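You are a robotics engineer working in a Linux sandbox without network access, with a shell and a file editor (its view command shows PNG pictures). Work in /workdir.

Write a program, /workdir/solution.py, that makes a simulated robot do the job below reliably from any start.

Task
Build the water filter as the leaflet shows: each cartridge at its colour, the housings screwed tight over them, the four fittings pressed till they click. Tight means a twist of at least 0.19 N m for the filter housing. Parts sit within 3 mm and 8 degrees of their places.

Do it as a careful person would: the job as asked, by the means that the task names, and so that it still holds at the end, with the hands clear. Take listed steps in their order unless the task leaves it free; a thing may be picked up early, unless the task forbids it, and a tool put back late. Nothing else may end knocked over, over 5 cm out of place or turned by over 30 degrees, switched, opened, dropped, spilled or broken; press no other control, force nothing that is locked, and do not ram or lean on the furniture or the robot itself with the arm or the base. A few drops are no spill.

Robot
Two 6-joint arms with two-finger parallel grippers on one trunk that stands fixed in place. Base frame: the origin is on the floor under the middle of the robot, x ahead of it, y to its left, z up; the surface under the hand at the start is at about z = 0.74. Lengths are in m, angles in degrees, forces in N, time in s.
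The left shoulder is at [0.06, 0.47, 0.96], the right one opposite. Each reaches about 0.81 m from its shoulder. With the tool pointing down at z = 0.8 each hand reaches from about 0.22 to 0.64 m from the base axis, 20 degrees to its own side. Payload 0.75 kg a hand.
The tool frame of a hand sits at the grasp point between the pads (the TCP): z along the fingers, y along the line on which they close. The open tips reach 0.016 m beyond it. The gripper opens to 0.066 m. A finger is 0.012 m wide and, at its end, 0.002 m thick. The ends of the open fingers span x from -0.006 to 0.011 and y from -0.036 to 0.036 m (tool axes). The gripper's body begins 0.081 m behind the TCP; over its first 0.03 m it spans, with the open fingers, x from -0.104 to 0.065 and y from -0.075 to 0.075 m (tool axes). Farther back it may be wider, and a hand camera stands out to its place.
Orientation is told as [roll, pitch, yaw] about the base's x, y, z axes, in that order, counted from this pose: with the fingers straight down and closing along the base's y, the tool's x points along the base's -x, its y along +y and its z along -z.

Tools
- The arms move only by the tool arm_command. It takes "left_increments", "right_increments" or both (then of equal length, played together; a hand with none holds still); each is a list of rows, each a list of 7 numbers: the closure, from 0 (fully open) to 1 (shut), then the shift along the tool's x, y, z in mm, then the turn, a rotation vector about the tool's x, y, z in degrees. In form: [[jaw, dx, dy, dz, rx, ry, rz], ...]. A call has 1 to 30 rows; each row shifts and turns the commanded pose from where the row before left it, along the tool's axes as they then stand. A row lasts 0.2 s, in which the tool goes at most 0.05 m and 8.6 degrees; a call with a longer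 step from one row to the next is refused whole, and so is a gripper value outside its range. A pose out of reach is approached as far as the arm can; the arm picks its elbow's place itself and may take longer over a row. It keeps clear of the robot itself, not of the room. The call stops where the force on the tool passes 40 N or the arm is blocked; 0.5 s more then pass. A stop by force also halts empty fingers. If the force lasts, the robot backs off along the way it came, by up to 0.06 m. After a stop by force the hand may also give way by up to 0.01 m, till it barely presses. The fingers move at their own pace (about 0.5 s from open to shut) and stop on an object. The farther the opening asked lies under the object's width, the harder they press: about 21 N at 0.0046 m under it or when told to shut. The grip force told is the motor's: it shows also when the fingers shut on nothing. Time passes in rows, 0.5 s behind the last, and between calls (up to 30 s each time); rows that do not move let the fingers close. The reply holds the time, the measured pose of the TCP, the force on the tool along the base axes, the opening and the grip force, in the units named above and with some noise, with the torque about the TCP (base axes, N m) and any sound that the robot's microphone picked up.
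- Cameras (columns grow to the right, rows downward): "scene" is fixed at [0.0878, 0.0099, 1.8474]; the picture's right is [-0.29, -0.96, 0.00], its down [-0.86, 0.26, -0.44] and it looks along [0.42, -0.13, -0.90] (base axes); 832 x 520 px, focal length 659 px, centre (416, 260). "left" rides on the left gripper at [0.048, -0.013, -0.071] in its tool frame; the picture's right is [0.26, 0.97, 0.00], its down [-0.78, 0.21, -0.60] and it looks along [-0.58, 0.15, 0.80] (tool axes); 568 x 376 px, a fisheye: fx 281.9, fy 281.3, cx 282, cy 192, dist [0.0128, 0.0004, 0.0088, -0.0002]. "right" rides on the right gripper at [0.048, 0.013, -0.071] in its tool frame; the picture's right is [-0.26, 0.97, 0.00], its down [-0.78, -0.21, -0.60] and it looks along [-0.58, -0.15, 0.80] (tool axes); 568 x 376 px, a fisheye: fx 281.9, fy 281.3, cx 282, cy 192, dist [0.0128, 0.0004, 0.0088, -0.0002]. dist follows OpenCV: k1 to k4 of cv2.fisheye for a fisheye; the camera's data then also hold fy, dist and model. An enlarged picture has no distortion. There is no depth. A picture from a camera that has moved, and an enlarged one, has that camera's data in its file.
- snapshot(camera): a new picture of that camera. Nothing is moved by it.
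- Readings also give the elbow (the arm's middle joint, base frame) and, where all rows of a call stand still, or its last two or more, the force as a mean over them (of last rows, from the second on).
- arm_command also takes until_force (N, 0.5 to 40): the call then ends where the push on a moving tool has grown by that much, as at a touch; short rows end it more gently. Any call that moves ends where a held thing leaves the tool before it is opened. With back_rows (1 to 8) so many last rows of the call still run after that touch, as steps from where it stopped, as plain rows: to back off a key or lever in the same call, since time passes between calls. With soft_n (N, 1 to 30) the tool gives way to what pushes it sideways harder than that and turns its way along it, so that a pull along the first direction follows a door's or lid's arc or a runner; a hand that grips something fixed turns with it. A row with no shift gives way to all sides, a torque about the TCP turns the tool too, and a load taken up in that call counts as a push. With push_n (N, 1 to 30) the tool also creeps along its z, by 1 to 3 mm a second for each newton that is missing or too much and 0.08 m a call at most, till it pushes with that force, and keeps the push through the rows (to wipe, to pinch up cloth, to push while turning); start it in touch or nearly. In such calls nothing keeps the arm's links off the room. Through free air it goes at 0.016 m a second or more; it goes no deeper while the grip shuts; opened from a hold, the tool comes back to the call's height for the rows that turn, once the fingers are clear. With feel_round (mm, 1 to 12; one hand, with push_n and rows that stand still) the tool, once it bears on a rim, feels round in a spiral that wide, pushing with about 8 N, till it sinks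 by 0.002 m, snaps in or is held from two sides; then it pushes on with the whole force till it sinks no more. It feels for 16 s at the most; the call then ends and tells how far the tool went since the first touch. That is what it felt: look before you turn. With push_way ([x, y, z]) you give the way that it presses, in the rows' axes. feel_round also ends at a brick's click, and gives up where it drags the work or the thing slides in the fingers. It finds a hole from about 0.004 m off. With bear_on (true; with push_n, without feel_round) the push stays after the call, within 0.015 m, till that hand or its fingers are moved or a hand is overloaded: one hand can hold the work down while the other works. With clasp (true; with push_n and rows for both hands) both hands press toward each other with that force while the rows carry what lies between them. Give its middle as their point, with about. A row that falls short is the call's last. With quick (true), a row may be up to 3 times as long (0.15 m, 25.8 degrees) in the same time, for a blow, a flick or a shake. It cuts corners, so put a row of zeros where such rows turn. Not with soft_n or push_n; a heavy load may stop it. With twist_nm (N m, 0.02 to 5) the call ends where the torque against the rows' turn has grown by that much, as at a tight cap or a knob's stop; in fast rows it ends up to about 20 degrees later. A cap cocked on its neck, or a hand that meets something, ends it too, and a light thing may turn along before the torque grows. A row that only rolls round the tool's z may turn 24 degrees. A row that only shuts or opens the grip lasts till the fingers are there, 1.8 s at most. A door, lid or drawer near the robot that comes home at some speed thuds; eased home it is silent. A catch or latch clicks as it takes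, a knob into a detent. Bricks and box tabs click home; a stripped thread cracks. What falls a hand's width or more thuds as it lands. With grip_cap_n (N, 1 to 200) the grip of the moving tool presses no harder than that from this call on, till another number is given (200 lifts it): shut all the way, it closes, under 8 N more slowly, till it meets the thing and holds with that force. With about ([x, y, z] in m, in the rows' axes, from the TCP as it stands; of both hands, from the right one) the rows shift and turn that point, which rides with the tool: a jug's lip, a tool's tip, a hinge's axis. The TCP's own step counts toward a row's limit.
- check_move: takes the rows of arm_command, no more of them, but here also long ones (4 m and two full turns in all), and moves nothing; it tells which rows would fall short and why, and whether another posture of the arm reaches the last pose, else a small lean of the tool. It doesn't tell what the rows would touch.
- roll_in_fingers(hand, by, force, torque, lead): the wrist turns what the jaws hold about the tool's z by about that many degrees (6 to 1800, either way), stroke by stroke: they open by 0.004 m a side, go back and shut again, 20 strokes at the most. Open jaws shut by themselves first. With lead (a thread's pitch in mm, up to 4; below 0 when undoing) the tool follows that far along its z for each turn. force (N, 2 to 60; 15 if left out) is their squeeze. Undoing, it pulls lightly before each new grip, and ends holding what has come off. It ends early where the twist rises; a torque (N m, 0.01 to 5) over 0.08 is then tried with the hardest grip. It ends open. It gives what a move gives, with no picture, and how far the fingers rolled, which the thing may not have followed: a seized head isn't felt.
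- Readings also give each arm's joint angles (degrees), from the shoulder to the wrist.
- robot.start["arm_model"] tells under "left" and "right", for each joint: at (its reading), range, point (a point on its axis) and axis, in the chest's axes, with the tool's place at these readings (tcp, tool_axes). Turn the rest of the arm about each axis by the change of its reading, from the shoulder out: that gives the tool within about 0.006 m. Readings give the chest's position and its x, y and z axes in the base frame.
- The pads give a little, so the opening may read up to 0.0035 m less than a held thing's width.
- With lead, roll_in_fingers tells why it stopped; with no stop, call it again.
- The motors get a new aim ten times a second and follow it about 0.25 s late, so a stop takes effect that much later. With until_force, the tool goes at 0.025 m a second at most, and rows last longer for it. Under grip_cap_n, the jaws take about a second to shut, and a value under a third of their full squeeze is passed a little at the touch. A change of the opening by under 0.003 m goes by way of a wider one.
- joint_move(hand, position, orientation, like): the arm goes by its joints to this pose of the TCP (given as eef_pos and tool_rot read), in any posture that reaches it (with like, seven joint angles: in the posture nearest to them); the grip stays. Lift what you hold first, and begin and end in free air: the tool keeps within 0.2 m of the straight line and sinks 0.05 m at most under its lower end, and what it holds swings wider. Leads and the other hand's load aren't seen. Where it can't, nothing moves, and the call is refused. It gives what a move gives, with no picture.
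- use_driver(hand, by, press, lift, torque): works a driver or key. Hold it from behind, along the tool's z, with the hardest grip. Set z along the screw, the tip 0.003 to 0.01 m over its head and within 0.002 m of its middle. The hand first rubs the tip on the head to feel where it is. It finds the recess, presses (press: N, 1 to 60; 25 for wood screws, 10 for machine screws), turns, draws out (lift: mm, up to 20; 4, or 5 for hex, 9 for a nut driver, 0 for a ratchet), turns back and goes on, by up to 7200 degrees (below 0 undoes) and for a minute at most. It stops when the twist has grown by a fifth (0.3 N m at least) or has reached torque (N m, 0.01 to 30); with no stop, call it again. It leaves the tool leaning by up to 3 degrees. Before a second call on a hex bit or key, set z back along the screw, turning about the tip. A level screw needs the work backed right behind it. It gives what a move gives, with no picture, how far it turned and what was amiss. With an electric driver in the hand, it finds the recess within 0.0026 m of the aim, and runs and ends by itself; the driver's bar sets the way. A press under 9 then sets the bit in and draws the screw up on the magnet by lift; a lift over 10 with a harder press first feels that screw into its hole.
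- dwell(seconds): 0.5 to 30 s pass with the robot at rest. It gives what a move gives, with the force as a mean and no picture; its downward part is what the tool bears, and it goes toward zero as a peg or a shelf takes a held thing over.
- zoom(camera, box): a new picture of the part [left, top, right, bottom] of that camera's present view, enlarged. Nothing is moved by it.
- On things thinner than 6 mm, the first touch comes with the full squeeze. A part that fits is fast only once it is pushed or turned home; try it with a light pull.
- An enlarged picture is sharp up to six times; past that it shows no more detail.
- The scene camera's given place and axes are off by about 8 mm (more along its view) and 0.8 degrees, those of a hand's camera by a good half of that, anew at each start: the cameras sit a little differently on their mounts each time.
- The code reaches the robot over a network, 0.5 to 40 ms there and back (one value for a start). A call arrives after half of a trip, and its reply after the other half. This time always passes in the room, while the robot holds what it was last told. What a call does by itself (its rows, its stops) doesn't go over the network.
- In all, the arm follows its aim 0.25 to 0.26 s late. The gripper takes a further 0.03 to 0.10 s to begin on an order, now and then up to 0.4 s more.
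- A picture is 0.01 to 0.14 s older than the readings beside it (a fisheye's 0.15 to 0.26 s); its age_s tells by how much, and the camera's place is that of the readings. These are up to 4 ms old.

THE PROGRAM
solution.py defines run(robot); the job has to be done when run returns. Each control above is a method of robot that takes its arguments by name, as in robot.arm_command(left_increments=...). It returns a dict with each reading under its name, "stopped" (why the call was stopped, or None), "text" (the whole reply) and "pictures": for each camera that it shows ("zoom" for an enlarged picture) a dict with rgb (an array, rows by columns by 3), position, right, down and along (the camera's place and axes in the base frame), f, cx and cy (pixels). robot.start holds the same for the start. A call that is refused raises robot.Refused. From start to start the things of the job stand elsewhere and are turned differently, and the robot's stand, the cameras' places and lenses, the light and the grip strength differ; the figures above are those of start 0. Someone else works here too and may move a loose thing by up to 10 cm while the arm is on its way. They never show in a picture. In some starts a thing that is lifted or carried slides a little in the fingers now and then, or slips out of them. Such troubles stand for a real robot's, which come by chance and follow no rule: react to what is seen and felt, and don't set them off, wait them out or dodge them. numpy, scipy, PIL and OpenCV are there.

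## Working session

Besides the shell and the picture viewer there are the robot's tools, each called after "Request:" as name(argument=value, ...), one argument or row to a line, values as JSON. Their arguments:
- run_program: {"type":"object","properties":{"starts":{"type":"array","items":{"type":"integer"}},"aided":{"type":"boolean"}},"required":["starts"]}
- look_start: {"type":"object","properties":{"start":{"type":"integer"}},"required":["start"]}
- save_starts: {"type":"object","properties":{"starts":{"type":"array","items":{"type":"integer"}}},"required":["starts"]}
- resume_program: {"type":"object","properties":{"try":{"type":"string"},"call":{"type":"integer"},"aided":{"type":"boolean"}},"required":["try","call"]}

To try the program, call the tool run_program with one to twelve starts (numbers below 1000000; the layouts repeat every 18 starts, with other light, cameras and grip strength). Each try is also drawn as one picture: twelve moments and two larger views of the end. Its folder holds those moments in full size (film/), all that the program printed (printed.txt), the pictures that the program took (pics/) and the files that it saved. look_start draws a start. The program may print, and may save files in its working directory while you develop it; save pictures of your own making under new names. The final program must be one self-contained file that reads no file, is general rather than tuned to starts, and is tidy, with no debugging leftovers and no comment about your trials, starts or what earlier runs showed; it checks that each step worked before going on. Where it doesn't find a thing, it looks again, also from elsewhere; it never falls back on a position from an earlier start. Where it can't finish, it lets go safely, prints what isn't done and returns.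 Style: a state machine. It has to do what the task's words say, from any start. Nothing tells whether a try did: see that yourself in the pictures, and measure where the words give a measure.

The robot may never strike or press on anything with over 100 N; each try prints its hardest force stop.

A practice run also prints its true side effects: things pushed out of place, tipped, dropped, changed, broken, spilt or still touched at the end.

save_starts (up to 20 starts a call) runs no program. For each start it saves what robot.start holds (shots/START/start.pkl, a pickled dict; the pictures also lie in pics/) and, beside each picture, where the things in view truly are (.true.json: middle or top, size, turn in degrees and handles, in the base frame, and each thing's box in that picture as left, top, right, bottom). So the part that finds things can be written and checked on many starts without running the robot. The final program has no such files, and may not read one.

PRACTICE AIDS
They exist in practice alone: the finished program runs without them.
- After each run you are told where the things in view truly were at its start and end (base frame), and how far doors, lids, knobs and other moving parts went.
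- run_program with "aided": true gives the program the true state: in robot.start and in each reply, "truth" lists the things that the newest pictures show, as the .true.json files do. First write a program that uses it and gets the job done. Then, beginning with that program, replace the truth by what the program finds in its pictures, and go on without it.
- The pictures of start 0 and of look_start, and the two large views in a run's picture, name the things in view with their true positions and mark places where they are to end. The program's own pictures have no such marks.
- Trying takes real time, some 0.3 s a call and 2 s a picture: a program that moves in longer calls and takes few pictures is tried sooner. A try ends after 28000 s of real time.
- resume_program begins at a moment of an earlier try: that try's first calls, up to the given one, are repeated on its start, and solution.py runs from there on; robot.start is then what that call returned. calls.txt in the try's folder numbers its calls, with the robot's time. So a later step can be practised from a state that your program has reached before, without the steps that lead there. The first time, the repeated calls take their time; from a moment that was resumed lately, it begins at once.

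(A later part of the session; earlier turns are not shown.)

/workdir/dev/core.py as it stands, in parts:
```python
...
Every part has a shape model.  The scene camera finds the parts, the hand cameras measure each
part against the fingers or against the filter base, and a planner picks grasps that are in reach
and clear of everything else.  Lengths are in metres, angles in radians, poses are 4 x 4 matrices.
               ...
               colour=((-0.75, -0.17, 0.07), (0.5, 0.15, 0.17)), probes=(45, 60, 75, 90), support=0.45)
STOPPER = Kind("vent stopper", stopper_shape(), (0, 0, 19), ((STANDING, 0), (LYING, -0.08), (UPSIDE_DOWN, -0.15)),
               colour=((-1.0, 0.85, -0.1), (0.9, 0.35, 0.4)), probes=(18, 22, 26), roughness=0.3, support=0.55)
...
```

```bash
cd /workdir; sed -n '443,560p;655,668p' runs/017_start15/log.txt | sed 's/; the commanded.*//; s/filter base/base/; s/vent stopper/st/; s/  */ /g' | cut -c1-125
```

```text
[511 t1020] PICK st left w16 51>49 base c2.0
[513 t1028] go right [-72 -18 102 0 96 0] err [ -5.3 9.3 -11.6] [ 3.4 -0.7 -1. ]
[515 t1036] go left [-30 59 54 -51 29 67] err [ 1.1 -5.3 8.7] [-0.7 -0.4 -0.6]
[516 t1036] see#139 st True sup 0.83 n 184 st 0.7 [-0.4 -0.1 -0.3] [ 0.2 -0.2 -0. ]
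[517 t1037] line z 0.8184 err [ 0.9 -3.5 6. ] [-0.6 -0.2 -0.3] F [10.1, -5.4, -4.7]
[518 t1038] line z 0.7914 err [ 0.3 -1.5 1.8] [-0.2 -0.3 -0. ] F [-5.8, 3.3, 2.2]
[519 t1038] see#140 st True sup 0.82 n 190 st 5.3 [ 0.5 0.6 -3. ] [ 0.3 -0.1 0. ]
[520 t1040] line z 0.7902 err [-0.7 -0.5 -0. ] [-0.1 0.4 0.2] F [-3.8, 2.3, 3.5]
[521 t1041] line z 0.7722 err [ 2.2 -2.1 4.8] [-0.2 -0.5 0. ] F [-7.4, 4.6, 4.0]
[522 t1042] line z 0.7722 err [ 0.8 -1.3 0.8] [-0.1 -0.4 -0. ] F [2.8, -1.0, 1.4]
[523 t1043] line z 0.7722 err [-1.1 -0.7 -0.8] [-0. 0.3 0.1] F [9.5, -6.4, -5.0]
[524 t1044] grip 0 gap 0.0141 33.0 F [1.9, -1.6, 0.1]
[525 t1046] line z 0.8161 err [-0.6 -0.7 -1. ] [-0.3 0.2 -0.1] F [8.0, -5.6, -5.1]
[526 t1046] see#141 st True sup 0.91 n 242 st 2.5 [0.1 0.1 2.8] [-1.2 -1. 0. ]
[526 t1046] PUT 
[527 t1053] go left [-62 64 39 47 54 -74] err [-0.4 -0.1 3.3] [ 0.2 -0.4 -0.2]
[528 t1053] see#142 base True sup 0.74 n 369 st 3.5 [ 0.9 -0.7 1.2] [-1.2 0.1 -0.5]
[528 t1053] see#143 st True sup 0.90 n 82 st 0.5 [-0.4 0. -0. ] [-0.5 -0.5 -0. ]
[529 t1056] line z 0.8171 err [-0.8 0.2 -4.6] [ 0.1 0.3 -0. ] F [0.0, -3.3, 0.6]
[530 t1056] see#144 base True sup 0.80 n 331 st 3.0 [-0.1 1.3 -0.4] [ 0.2 0.1 -0.1]
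[530 t1056] see#145 st True sup 0.91 n 74 st 0.2 [-0.1 0.1 -0. ] [-0. 0.3 -0. ]
[531 t1057] line z 0.8127 err [ 2.9 -0.2 3.7] [ 0. -0.6 0.2] F [4.0, -7.4, -2.7]
[532 t1058] line z 0.8127 err [ 1.4 -0.9 2.1] [-0.5 -0.2 -0. ] F [6.2, -12.4, -3.8]
[533 t1059] line z 0.806 err [ 0.9 -0.7 5.3] [ 0.1 -0.6 -0.3] F [-7.4, 11.9, 6.1]
[533 t1059] lower -> 11.8 off [ 0. -1.1 11.8]
[534 t1061] line z 0.8239 err [-0.6 0.3 -0.1] [ 0.2 0.3 -0. ] F [5.6, -10.8, -3.4]
[535 t1061] see#146 base True sup 0.76 n 346 st 2.8 [0.4 0.1 1. ] [ 0. -0.1 0. ]
[535 t1061] see#147 st True sup 0.91 n 81 st 0.2 [-0.2 -0.1 0.1] [ 0.1 -0.2 -0. ]
[536 t1062] line z 0.8342 err [ 1. -1.6 3. ] [-0.2 -0.4 -0.1] F [-0.6, 1.3, -3.9]
[537 t1062] see#148 base True sup 0.73 n 365 st 1.2 [-0.1 0.2 0.3] [-0. -0. -0.]
[537 t1062] see#149 st True sup 0.91 n 82 st 0.4 [-0. -0. 0.] [-0.2 -0.4 0. ]
[538 t1064] line z 0.8343 err [-0.1 -0.1 1.1] [ 0. -0.2 -0.2] F [5.6, -12.5, -2.8]
[539 t1064] see#150 base True sup 0.74 n 367 st 0.6 [-0.1 0.1 0.2] [ 0. 0. -0.]
[539 t1064] see#151 st True sup 0.91 n 84 st 0.3 [-0.1 0.1 0. ] [ 0. -0. 0.]
[540 t1066] line z 0.8174 err [ 1.3 -0.3 4.3] [-0.3 -0.6 0.1] F [-2.5, 5.9, 2.6]
[541 t1066] see#152 base True sup 0.76 n 352 st 0.7 [-0.2 -0.2 0. ] [ 0. -0. 0.]
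[541 t1066] see#153 st True sup 0.92 n 80 st 0.2 [0. 0. 0.] [ 0.2 0.2 -0. ]
[542 t1068] line z 0.8219 err [ 1. -0.7 5.1] [-0.6 -0.1 0.1] F [1.6, -1.8, -3.5]
[543 t1069] line z 0.8219 err [ 0.8 0.5 -0.6] [ 0.2 0. -0.1] F [-3.9, 9.2, 1.0]
[544 t1070] line z 0.8064 err [ 0.9 -2. 5.9] [-0.4 -0.5 -0.3] F [-0.1, -0.7, 4.5]
[544 t1070] lower -> 12.4 off [-1.2 -2.1 12.4]
[545 t1072] line z 0.8243 err [-0.5 -0.6 -1.6] [-0.2 0.3 -0. ] F [3.8, -5.3, -3.5]
[546 t1072] see#154 base True sup 0.76 n 341 st 1.6 [0.3 0.1 0.5] [ 0. -0. -0.]
[546 t1072] see#155 st True sup 0.91 n 81 st 0.2 [ 0.1 -0. -0. ] [ 0.1 0.2 -0. ]
[547 t1074] line z 0.8345 err [-0.8 0.9 -0.7] [ 0.2 0.1 -0.1] F [6.3, -11.8, -3.6]
[548 t1074] see#156 base True sup 0.74 n 373 st 0.7 [-0.2 0.1 -0.1] [-0. 0.1 0. ]
[548 t1074] see#157 st True sup 0.91 n 85 st 0.3 [-0.1 0. 0. ] [-0.2 -0.3 0. ]
[549 t1076] line z 0.8176 err [-0.8 -0.5 -0.7] [ 0. -0. -0.2] F [-5.8, 9.5, 1.5]
[550 t1076] see#158 base True sup 0.78 n 345 st 0.5 [ 0.1 -0.1 -0. ] [ 0. -0. -0.]
[550 t1076] see#159 st True sup 0.92 n 81 st 0.4 [ 0.4 0. -0.1] [ 0.2 0.3 -0. ]
[551 t1077] line z 0.817 err [ 0.1 -0.8 -0.8] [-0.2 -0. 0.2] F [6.8, -12.9, -3.7]
[552 t1078] line z 0.817 err [-0.3 -0.4 0.3] [-0.1 -0.1 0. ] F [5.9, -11.5, -3.0]
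[553 t1079] line z 0.8066 err [ 0.6 -0.2 4.3] [ 0.1 -0.4 -0.4] F [-0.5, 0.8, 3.3]
[554 t1080] line z 0.8066 err [ 0.8 -0.1 3.4] [-0.2 -0.3 0.1] F [-1.3, 5.1, 2.5]
[555 t1082] !! heard: snap 
[555 t1082] line z 0.7962 err [ 1.2 -0.9 5. ] [-0.3 -0.2 -0.1] F [-5.8, 10.1, 5.0]
[555 t1082] lower -> 1.1 off [-0.7 -0.7 1.1]
[556 t1083] !! heard: pop 
[556 t1083] push [0. 0. 0.] F [-0.2, 2.5, 0.6] [-42.4 -38.5 -11.2]
[557 t1083] push [0. 0. 0.] F [2.7, -5.7, -0.2] [-42.4 -38.5 -11. ]
[558 t1084] grip 0.0304 gap 0.0305 0.1 F [1.0, -1.9, -0.9]
[559 t1086] line z 0.8466 err [0.7 0.6 2.9] [ 0.2 -0.1 0.1] F [0.9, -2.6, -3.0]
[560 t1086] see#160 base True sup 0.76 n 361 st 2.0 [0. 0.1 0.8] [-0.1 -0.1 -0. ]
[560 t1086] see#161 st True sup 0.85 n 97 st 0.8 [ 0.5 -0.1 0.5] [ 0. 1.1 -0.1]
[560 t1086] seated st True [-42.2 -38.5 -10.8] tilt 0.9 yaw 89.8
[560 t1086] CHOOSE 
[561 t1086] PICK tap knob right w26 24>24 base c0.1
[563 t1096] go left [ 72 -18 102 0 96 0] err [-3.8 -0. -6.6] [-0.9 -0.8 0.3]
[564 t1099] go right [ 2 15 127 0 63 1] err [-10.2 3. -8.9] [-0.3 1. -1.3]
[565 t1099] see#162 tap knob True sup 0.89 n 187 st 2.4 [-1.1 -1.3 -0.5] [0. 0.2 0. ]
[566 t1100] line z 0.8163 err [7.9 2.1 8.1] [ 0.6 -1.8 1.1] F [-2.0, -0.3, -3.3]
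[567 t1102] line z 0.7893 err [-8.4 0.7 -6.6] [-0.3 0.9 -0.5] F [1.6, 0.8, 2.6]
[568 t1102] see#163 tap knob True sup 0.89 n 186 st 2.8 [ 0.2 -1.4 -0. ] [-0.1 0. 0. ]
[569 t1103] line z 0.7894 err [7.4 0.9 6.2] [ 0.3 -1.5 0.9] F [-0.8, 0.1, -5.1]
[570 t1105] line z 0.7714 err [-6. -0.3 -3.7] [-0.2 0.6 -0.3] F [2.0, 0.9, 3.1]
[571 t1106] line z 0.7714 err [ 5.1 -0.4 4.1] [-0. -0.7 0.1] F [-1.7, -0.1, -4.7]
[572 t1107] line z 0.7714 err [-4.1 2.1 -2.2] [ 0.4 0.5 -1.3] F [1.8, -0.1, 2.7]
[573 t1108] grip 0 gap 0.0245 32.8 F [3.1, -0.9, 6.9]
[574 t1110] line z 0.8135 err [ 1.5 -0.1 2.3] [ 0.1 -0.6 -0.1] F [-1.2, -0.2, -5.0]
[575 t1110] see#164 tap knob True sup 0.96 n 242 st 1.1 [ 1.1 -0.5 -0.1] [-0.6 0.2 -0. ]
[575 t1110] PUT 
[576 t1114] go right [ 28 47 63 23 58 119] err [-0.5 -4.4 -2.9] [-1.2 0.1 -0.4]
[577 t1114] see#165 base True sup 0.67 n 102 st 5.7 [ 0.6 -1.2 -4.1] [ 0.2 0.2 -0.2]
[577 t1114] see#166 tap knob True sup 0.95 n 138 st 0.9 [-0.3 -0.2 -0.2] [-0.4 1.4 0. ]
[578 t1115] line z 0.8348 err [-2.2 -1.6 -6.5] [-0.6 0.7 0.2] F [9.2, 5.4, -1.2]
[579 t1115] see#167 base True sup 0.74 n 69 st 1.5 [-0.8 0. -0.2] [ 0. 0. -0.1]
[579 t1115] see#168 tap knob True sup 0.95 n 135 st 0.3 [ 0. -0. -0.2] [ 0.2 -0.1 -0. ]
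[580 t1117] line z 0.8179 err [-1. -0.9 -2. ] [-0.1 0.3 0.1] F [-0.2, 0.0, 2.8]
[581 t1117] see#169 base True sup 0.80 n 92 st 1.2 [ 0.3 -0.4 0.2] [-0. -0. 0.]
[581 t1117] see#170 tap knob True sup 0.97 n 123 st 0.2 [ 0. -0. -0.1] [-0.2 0.2 0. ]
[582 t1118] line z 0.8159 err [ 0.1 0.5 -0.4] [-0. 0. 0.] F [9.1, 5.1, -1.6]
[583 t1120] line z 0.8071 err [0.7 1.9 2.1] [ 0.4 -0.3 -0.3] F [2.2, 3.5, 3.0]
[584 t1120] line z 0.8071 err [0.9 1.8 2. ] [-0.1 -0.5 0.1] F [-9.1, -2.2, 0.5]
[585 t1122] !! heard: snap 
[585 t1122] line z 0.7956 err [1.1 2.4 7. ] [ 0.7 -0.3 -0.7] F [-1.7, 0.2, 8.0]
[585 t1122] lower -> 3.0 off [-2.8 0.6 3. ]
[586 t1123] push [0. 0. 0.] F [3.7, 1.8, 3.8] [ 42.1 -35.1 3.4]
[587 t1124] push [0. 0. 0.] F [2.7, 1.6, 3.9] [ 42.1 -35.1 3.4]
[588 t1125] grip 0.0403 gap 0.0407 0.0 F [4.7, 2.5, 0.2]
[589 t1126] line z 0.8474 err [ 1. -1. -1.6] [-0.5 -0.1 -0. ] F [-0.8, -1.7, -3.7]
[590 t1126] see#171 base True sup 0.82 n 141 st 1.1 [-0.2 0.1 -0.3] [0.1 0. 0. ]
[590 t1126] see#172 tap knob True sup 0.94 n 124 st 0.6 [ 0.6 -0.1 -0. ] [0. 0.4 0. ]
[590 t1126] seated tap knob True [ 42.6 -34.8 3.6] tilt 0.8 yaw -61.2
[590 t1126] CHOOSE 
[591 t1126] PICK inlet elbow right w34 26>64 board c3.2
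[593 t1138] go right [ 65 19 121 -31 53 -57] err [2.8 2.4 3.3] [ 0.7 -1.3 -0. ]
[594 t1138] see#173 inlet elbow True sup 0.95 n 311 st 5.0 [-2.2 -3.8 -0.6] [-0.1 0.4 0.2]
[595 t1140] line z 0.8123 err [2.9 0.7 1.9] [ 0.1 -0.9 -0.2] F [2.5, 5.3, -3.0]
[596 t1141] line z 0.7853 err [ 2.9 -1.6 15.4] [ 0. -0.9 -0.9] F [0.5, 2.2, 1.7]
[597 t1141] see#174 inlet elbow True sup 0.94 n 304 st 1.8 [ 0.1 -0.5 -1.1] [-0.4 0.5 -0. ]
[598 t1142] line z 0.785 err [ 2.6 -1.9 14.3] [-0.3 -0.9 -0.8] F [0.7, 2.0, 2.3]
[599 t1143] line z 0.767 err [ 3. -3.7 32.7] [-0.7 -1.5 -1. ] F [-0.3, 1.5, 1.6]
[600 t1144] line z 0.767 err [ 4.9 2.3 33.7] [ 0.3 -1.8 -0.9] F [-3.5, -4.5, 1.6]
[601 t1145] line z 0.767 err [ 4.2 -3.5 35.5] [-0.7 -2. -1.3] F [0.5, 0.9, 2.8]
[602 t1146] grip 0.048 gap 0.0475 0.0 F [0.6, 1.8, 2.2]
[603 t1148] line z 0.8472 err [ 3.7 -0.6 43.4] [-0.8 -2.2 -0.9] F [0.4, -1.0, -4.3]
[603 t1148] Setback: the fingers did not get round the inlet elbow.
[603 t1148] CHOOSE 
[686 t1259] grip 0.048 gap 0.0475 0.0 F [1.5, 2.3, 1.5]
[687 t1262] line z 0.8445 err [ 15.3 44.5 122. ] [ 0.3 -10.3 -1.8] F [0.3, -0.7, -3.8]
[687 t1262] Setback: the fingers did not get round the inlet elbow.
[687 t1262] FINISH 
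[690 t1271] Setback: the arm did not arrive.
[690 t1271] FINISH 
[692 t1274] Setback: the arm did not arrive.
[692 t1274] FINISH 
[694 t1277] Setback: the arm did not arrive.
[694 t1277] FINISH 
[696 t1279] Setback: the arm did not arrive.
[696 t1279] FINISH 
[696 t1279] Not done: the inlet elbow.
[696 t1279] Not done: the spout.
```

Request:
run_program(
  starts=[14,21,8],
  aided=true,
)

```text
start 14: the program ran to its end; ended at 140 s after 95 calls; force stops 0; side effects: none; picture: runs/018_start14/film.png
truly, at the start (base frame, m): filter base middle [0.575, -0.07, 0.778], turned -90.0 degrees; sediment cartridge middle [0.5, 0.099, 0.795], turned -20.0 degrees; carbon cartridge middle [0.537, 0.217, 0.795], turned 118.0 degrees; fine cartridge middle [0.685, 0.166, 0.795], turned -144.0 degrees; filter housing middle [0.503, -0.325, 0.804], turned -112.0 degrees; filter housing middle [0.639, -0.346, 0.804], turned -69.0 degrees; filter housing middle [0.694, -0.22, 0.804], turned 87.0 degrees; vent stopper middle [0.46, -0.134, 0.763], turned 17.0 degrees; tap knob middle [0.336, -0.085, 0.749], turned -95.0 degrees; inlet elbow middle [0.388, 0.059, 0.757], turned -9.0 degrees; spout middle [0.4, -0.057, 0.759], turned 91.0 degrees; water filter parts board middle [0.53, -0.07, 0.752], turned -90.0 degrees; red long-sleeved top middle [0.6, 0.348, 0.768], its own corners (two of the hem, then the upper outer ends) [[0.613, 0.264, 0.744], [0.569, 0.273, 0.741], [0.527, 0.352, 0.755], [0.598, 0.408, 0.755]], the middle of its top edge [0.519, 0.369, 0.753], 15% lying open
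truly, at the end (base frame, m): filter base middle [0.575, -0.07, 0.778], turned -90.0 degrees; sediment cartridge middle [0.5, 0.099, 0.795], turned -20.0 degrees; carbon cartridge middle [0.537, 0.217, 0.795], turned 118.0 degrees; fine cartridge middle [0.685, 0.166, 0.795], turned -144.0 degrees; filter housing middle [0.503, -0.325, 0.804], turned -112.0 degrees; filter housing middle [0.639, -0.346, 0.804], turned -69.0 degrees; filter housing middle [0.694, -0.22, 0.804], turned 87.0 degrees; vent stopper middle [0.46, -0.134, 0.763], turned 17.0 degrees; tap knob middle [0.336, -0.085, 0.749], turned -95.0 degrees; inlet elbow middle [0.388, 0.059, 0.757], turned -9.0 degrees; spout middle [0.4, -0.057, 0.759], turned 91.0 degrees; water filter parts board middle [0.53, -0.07, 0.752], turned -90.0 degrees; folded teal t-shirt middle [0.467, -0.502, 0.75], turned -91.0 degrees; folded teal t-shirt middle [0.473, -0.508, 0.771], turned -89.0 degrees
(-0.2, 0.78, "right hand would fall short: row 16, 17, 18, 19, 20, 21, 22, 23, 24, 25, 26, 27, 28, 29 (row 16: the arm would meet the robot's body; short by 0.012 m and 0.0 degrees; no clear posture reaches the last pose from here)") ['stopped', 'text', 'every row is in reach', 'truth', 'pictures']
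t 17.41107678413391
fric real 105.40148329734802 sim 80.0
time_s: 140.3
left_eef_pos: [0.1374, 0.7185, 1.0906]
left_tool_rot: [-0.6, 1.2, 72.2]
left_contact_force: [1.6, 3.3, 1.1]
left_wrist_torque: [0.07, 0.0, -0.04]
left_finger_gap: 0.0658
left_finger_force: 0.0
left_joint angles: [-73.1, -17.6, 0.0, 102.5, 0.6, 96.3, -0.9]
left_elbow: [0.0502, 0.4391, 1.2631]
right_eef_pos: [0.2711, -0.21, 0.7969]
right_tool_rot: [2.4, 25.7, 144.2]
right_contact_force: [-0.1, 0.8, 1.8]
right_wrist_torque: [-0.17, 0.04, -0.07]
right_finger_gap: 0.066
right_finger_force: 0.0
right_joint angles: [65.3, 22.1, 0.0, 120.7, -32.9, 50.1, -54.1]
right_elbow: [0.1286, -0.31

start 21: the program ran to its end; ended at 135 s after 95 calls; force stops 0; side effects: none; picture: runs/018_start21/film.png
truly, at the start (base frame, m): filter base middle [0.593, -0.02, 0.777], turned -24.0 degrees; sediment cartridge middle [0.424, 0.171, 0.795], turned -77.0 degrees; carbon cartridge middle [0.549, 0.201, 0.795], turned -70.0 degrees; fine cartridge middle [0.626, 0.185, 0.795], turned -81.0 degrees; filter housing middle [0.47, -0.27, 0.804], turned -90.0 degrees; filter housing middle [0.53, -0.35, 0.804], turned -90.0 degrees; filter housing middle [0.638, -0.186, 0.804], turned -117.0 degrees; vent stopper middle [0.29, -0.075, 0.754], turned -67.0 degrees; tap knob middle [0.342, -0.07, 0.758], turned -157.0 degrees; inlet elbow middle [0.301, -0.144, 0.753], turned 173.0 degrees; spout middle [0.547, -0.279, 0.759], turned 21.0 degrees; folded teal t-shirt middle [0.423, -0.508, 0.771], turned -89.0 degrees; folded teal t-shirt middle [0.416, -0.503, 0.75], turned -91.0 degrees; water filter parts board middle [0.48, -0.07, 0.752], turned -90.0 degrees; yellow t-shirt middle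 [0.643, -0.495, 0.769], its own corners (two of the hem, then the upper outer ends) [[0.692, -0.515, 0.742], [0.626, -0.51, 0.741], [0.558, -0.515, 0.741], [0.709, -0.457, 0.741]], the middle of its top edge [0.589, -0.48, 0.762], 20% lying open
truly, at the end (base frame, m): filter base middle [0.593, -0.02, 0.777], turned -24.0 degrees; sediment cartridge middle [0.424, 0.171, 0.795], turned -77.0 degrees; carbon cartridge middle [0.549, 0.201, 0.795], turned -70.0 degrees; fine cartridge middle [0.626, 0.185, 0.795], turned -81.0 degrees; filter housing middle [0.47, -0.27, 0.804], turned -90.0 degrees; filter housing middle [0.53, -0.35, 0.804], turned -90.0 degrees; filter housing middle [0.638, -0.186, 0.804], turned -117.0 degrees; vent stopper middle [0.29, -0.075, 0.754], turned -67.0 degrees; tap knob middle [0.342, -0.07, 0.758], turned -157.0 degrees; inlet elbow middle [0.301, -0.144, 0.753], turned 173.0 degrees; spout middle [0.547, -0.279, 0.759], turned 21.0 degrees; water filter parts board middle [0.48, -0.07, 0.752], turned -90.0 degrees; folded teal t-shirt middle [0.416, -0.503, 0.75], turned -91.0 degrees; folded teal t-shirt middle [0.423, -0.508, 0.771], turned -89.0 degrees
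(-0.2, 0.78, "right hand would fall short: row 16, 17, 18, 19, 20, 21, 22, 23, 24, 25, 26, 27, 28, 29 (row 16: the arm would meet the robot's body; short by 0.012 m and 0.0 degrees; no clear posture reaches the last pose from here)") ['stopped', 'text', 'every row is in reach', 'truth', 'pictures']
t 16.35270380973816
fric real 110.88901901245117 sim 83.7
time_s: 135.4
left_eef_pos: [0.141, 0.718, 1.0914]
left_tool_rot: [-1.1, 0.8, 72.3]
left_contact_force: [1.1, 2.4, 1.2]
left_wrist_torque: [0.07, -0.03, 0.0]
left_finger_gap: 0.066
left_finger_force: 0.1
left_joint angles: [-72.7, -17.8, 0.0, 102.6, 1.1, 96.0, -0.3]
left_elbow: [0.0477, 0.4369, 1.2631]
right_eef_pos: [0.2731, -0.2134, 0.797]
right_tool_rot: [2.7, 25.7, 143.7]
right_contact_force: [0.0, 0.2, 2.0]
right_wrist_torque: [-0.12, 0.0, -0.06]
right_finger_gap: 0.0659
right_finger_force: 0.1
right_joint angles: [64.7, 22.0, 0.0, 120.8, -32.8, 50.4, -54.2]
right_elbow: [0.1328, -0.3179,

start 8: the program ran to its end; ended at 158 s after 97 calls; force stops 0; side effects: none; picture: runs/018_start8/film.png
truly, at the start (base frame, m): filter base middle [0.525, -0.12, 0.778], turned -90.0 degrees; sediment cartridge middle [0.463, 0.051, 0.795], turned -144.0 degrees; carbon cartridge middle [0.534, 0.144, 0.795], turned 33.0 degrees; fine cartridge middle [0.628, 0.027, 0.795], turned 170.0 degrees; filter housing middle [0.436, -0.345, 0.804], turned 165.0 degrees; filter housing middle [0.53, -0.4, 0.804], turned -90.0 degrees; filter housing middle [0.564, -0.305, 0.804], turned 110.0 degrees; vent stopper middle [0.434, 0.15, 0.763], turned 129.0 degrees; tap knob middle [0.315, -0.083, 0.758], turned -76.0 degrees; inlet elbow middle [0.431, -0.033, 0.757], turned -44.0 degrees; spout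 middle [0.328, -0.191, 0.753], turned -13.0 degrees; water filter parts board middle [0.48, -0.12, 0.752], turned -90.0 degrees; folded teal t-shirt middle [0.423, -0.558, 0.771], turned -89.0 degrees; folded teal t-shirt middle [0.417, -0.552, 0.75], turned -91.0 degrees; red long-sleeved top middle [0.55, 0.298, 0.768], its own corners (two of the hem, then the upper outer ends) [[0.563, 0.214, 0.744], [0.519, 0.223, 0.741], [0.477, 0.302, 0.755], [0.548, 0.358, 0.755]], the middle of its top edge [0.469, 0.319, 0.753], 15% lying open; yellow t-shirt middle [0.644, -0.545, 0.769], its own corners (two of the hem, then the upper outer ends) [[0.692, -0.565, 0.742], [0.626, -0.559, 0.741], [0.558, -0.565, 0.741], [0.709, -0.507, 0.741]], the middle of its top edge [0.589, -0.53, 0.762], 20% lying open
truly, at the end (base frame, m): filter base middle [0.525, -0.12, 0.778], turned -90.0 degrees; sediment cartridge middle [0.463, 0.051, 0.795], turned -144.0 degrees; carbon cartridge middle [0.534, 0.144, 0.795], turned 33.0 degrees; fine cartridge middle [0.628, 0.027, 0.795], turned 170.0 degrees; filter housing middle [0.436, -0.345, 0.804], turned 165.0 degrees; filter housing middle [0.53, -0.4, 0.804], turned -90.0 degrees; filter housing middle [0.564, -0.305, 0.804], turned 110.0 degrees; vent stopper middle [0.434, 0.15, 0.763], turned 129.0 degrees; tap knob middle [0.315, -0.083, 0.758], turned -76.0 degrees; inlet elbow middle [0.431, -0.033, 0.757], turned -44.0 degrees; spout middle [0.328, -0.191, 0.753], turned -13.0 degrees; water filter parts board middle [0.48, -0.12, 0.752], turned -90.0 degrees; folded teal t-shirt middle [0.417, -0.552, 0.75], turned -91.0 degrees; folded teal t-shirt middle [0.423, -0.558, 0.771], turned -89.0 degrees
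(-0.2, 0.78, "right hand would fall short: row 16, 17, 18, 19, 20, 21, 22, 23, 24, 25, 26, 27, 28, 29 (row 16: the arm would meet the robot's body; short by 0.011 m and 0.0 degrees; no clear posture reaches the last pose from here)") ['stopped', 'text', 'every row is in reach', 'truth', 'pictures']
t 16.928555965423584
fric real 126.45822429656982 sim 94.19999999999999
time_s: 158.3
left_eef_pos: [0.1398, 0.7191, 1.0925]
left_tool_rot: [-1.3, 0.6, 72.2]
left_contact_force: [1.2, 2.0, 0.9]
left_wrist_torque: [0.08, -0.01, 0.05]
left_finger_gap: 0.0659
left_finger_force: 0.0
left_joint angles: [-73.3, -17.8, 0.0, 102.4, 1.3, 96.1, -0.9]
left_elbow: [0.0497, 0.4371, 1.2645]
right_eef_pos: [0.2726, -0.212, 0.7984]
right_tool_rot: [2.6, 26.0, 144.0]
right_contact_force: [0.4, 1.6, 2.2]
right_wrist_torque: [-0.14, 0.03, -0.09]
right_finger_gap: 0.0658
right_finger_force: 0.0
right_joint angles: [65.1, 21.9, 0.0, 120.7, -33.1, 50.5, -54.1]
right_elbow: [0.1289, -0.
```

```bash
cd /workdir && wc -l src/*.py dev/*.py && head -50 /tmp/mon.txt
```

```text
   133 src/a_geometry.py
   131 src/b_shape.py
   253 src/c_vision.py
   114 src/d_parts.py
    94 src/e_belief.py
   207 src/f_arm.py
   352 src/g_world.py
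   377 src/h_plan.py
   273 src/i_skills.py
   125 src/j_job.py
    20 dev/colours.py
  2059 dev/core.py
    25 dev/crops.py
    31 dev/data.py
    93 dev/dbg.py
    28 dev/diag.py
    32 dev/exp1.py
    41 dev/fake.py
    24 dev/fit_base.py
    19 dev/fit_board.py
    26 dev/fit_cal.py
    55 dev/fit_finger.py
    56 dev/fit_kin.py
    32 dev/fit_kin2.py
    53 dev/fit_parts.py
    72 dev/kin.py
    94 dev/lab.py
    29 dev/plan.py
    37 dev/shapefit.py
     5 dev/t1.py
    14 dev/t2.py
    18 dev/t3.py
    10 dev/top.py
  4932 total
21:53:17 0.00 0.04 0.01 2/127 4137  0.4 15292 python3.13 0.2 13584 process_api 0.2 0 kdamond.0 
21:53:27 0.07 0.05 0.01 1/127 4144  0.4 15292 python3.13 0.2 13276 process_api 0.2 0 kdamond.0 
21:53:37 0.21 0.08 0.02 1/127 4151  0.4 15292 python3.13 0.2 13276 process_api 0.2 0 kdamond.0 
21:53:47 0.18 0.08 0.02 1/127 4158  0.4 15292 python3.13 0.2 13276 process_api 0.2 0 kdamond.0 
21:53:57 0.14 0.08 0.02 1/127 4165  0.4 15292 python3.13 0.2 13276 process_api 0.2 0 kdamond.0 
21:54:07 0.12 0.07 0.02 1/126 4172  0.4 15292 python3.13 0.2 13276 process_api 0.2 0 kdamond.0 
21:54:17 0.10 0.07 0.02 2/126 4179  0.4 15292 python3.13 0.2 13276 process_api 0.2 0 kdamond.0 
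21:54:27 0.08 0.07 0.02 2/126 4186  0.4 15292 python3.13 0.2 13276 process_api 0.2 0 kdamond.0 
21:54:37 0.07 0.07 0.02 2/126 4193  0.4 15292 python3.13 0.2 13276 process_api 0.2 0 kdamond.0 
21:54:47 0.06 0.06 0.02 1/126 4200  0.4 15292 python3.13 0.2 13276 process_api 0.2 0 kdamond.0 
21:54:57 0.05 0.06 0.02 1/126 4207  0.4 15292 python3.13 0.2 13276 process_api 0.2 0 kdamond.0 
21:55:07 0.04 0.06 0.01 2/126 4214  0.4 15292 python3.13 0.2 13276 process_api 0.2 0 kdamond.0 
21:55:17 0.03 0.06 0.01 2/126 4221  0.4 15292 python3.13 0.2 13276 process_api 0.2 0 kdamond.0 
21:55:27 0.03 0.05 0.01 2/126 4228  0.4 15292 python3.13 0.2 13252 process_api 0.2 0 kdamond.0 
21:55:37 0.02 0.05 0.01 1/126 4235  0.4 15292 python3.13 0.2 13252 process_api 0.2 0 kdamond.0 
21:55:47 0.02 0.05 0.01 2/127 4251  0.4 15292 python3.13 0.2 13564 process_api 0.2 0 kdamond.0 
21:55:57 0.02 0.05 0.01 2/139 4274 20.0 97900 python3.13 19.8 97896 python3.13 19.1 97828 python3.13 
21:56:07 0.01 0.05 0.01 2/139 4281 10.0 98620 python3.13 9.6 98096 python3.13 9.5 98172 python3.13 
21:56:17 0.08 0.06 0.01 1/139 4288  6.7 98620 python3.13 6.5 98552 python3.13 6.3 98568 python3.13 
21:56:27 0.07 0.06 0.01 2/139 4295  5.1 98624 python3.13 4.9 98556 python3.13 4.7 98568 python3.13 
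21:56:37 0.06 0.06 0.01 2/139 4302  4.1 98624 python3.13 3.9 98556 python3.13 3.7 98568 python3.13 
21:56:47 0.05 0.05 0.01 2/139 4309  3.4 98624 python3.13 3.3 98556 python3.13 3.1 98568 python3.13 
21:56:57 0.12 0.07 0.02 1/139 4316  2.9 98624 python3.13 2.8 98556 python3.13 2.7 98568 python3.13 
21:57:07 0.10 0.07 0.01 1/139 4323  2.6 98624 python3.13 2.5 98556 python3.13 2.4 98568 python3.13 
21:57:17 0.09 0.06 0.01 2/139 4330  2.3 98624 python3.13 2.2 98556 python3.13 2.1 98568 python3.13 
21:57:27 0.07 0.06 0.01 2/139 4337  2.1 98624 python3.13 2.0 98556 python3.13 1.9 98568 python3.13 
21:57:37 0.06 0.06 0.01 2/139 4344  1.9 98624 python3.13 1.9 98556 python3.13 1.8 98568 python3.13 
21:57:47 0.05 0.06 0.01 2/139 4351  1.8 98624 python3.13 1.7 98556 python3.13 1.6 98568 python3.13 
21:57:57 0.04 0.05 0.01 2/139 4358  1.7 98624 python3.13 1.6 98556 python3.13 1.5 98568 python3.13 
21:58:07 0.04 0.05 0.01 2/139 4365  1.6 98624 python3.13 1.5 98556 python3.13 1.4 98568 python3.13 
21:58:17 0.03 0.05 0.01 1/138 4372  1.5 98624 python3.13 1.4 98556 python3.13 1.3 98568 python3.13 
21:58:27 0.02 0.05 0.01 1/138 4379  1.4 98624 python3.13 1.3 98556 python3.13 1.3 98568 python3.13 
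21:58:38 0.02 0.05 0.01 1/138 4386  1.3 98624 python3.13 1.3 98556 python3.13 1.2 98568 python3.13 
21:58:48 0.02 0.04 0.00 1/136 4394  1.2 98560 python3.13 1.1 98568 python3.13 0.4 15292 python3.13 
21:58:58 0.01 0.04 0.00 1/133 4401  1.1 98568 python3.13 0.4 15292 python3.13 0.3 14872 python3.13 
21:59:08 0.01 0.04 0.00 1/131 4426  1.1 98568 python3.13 0.4 15292 python3.13 0.2 14772 python3.13 
21:59:18 0.01 0.04 0.00 2/128 4433  0.4 15292 python3.13 0.2 14772 python3.13 0.2 14804 process_api 
21:59:28 0.01 0.04 0.00 1/128 4440  0.4 15292 python3.13 0.2 14148 process_api 0.2 0 kdamond.0 
21:59:38 0.01 0.03 0.00 2/127 4456  0.4 15292 python3.13 0.2 13960 process_api 0.2 0 kdamond.0 
21:59:48 0.00 0.03 0.00 2/127 4463  0.4 15292 python3.13 0.2 13304 process_api 0.2 0 kdamond.0 
```

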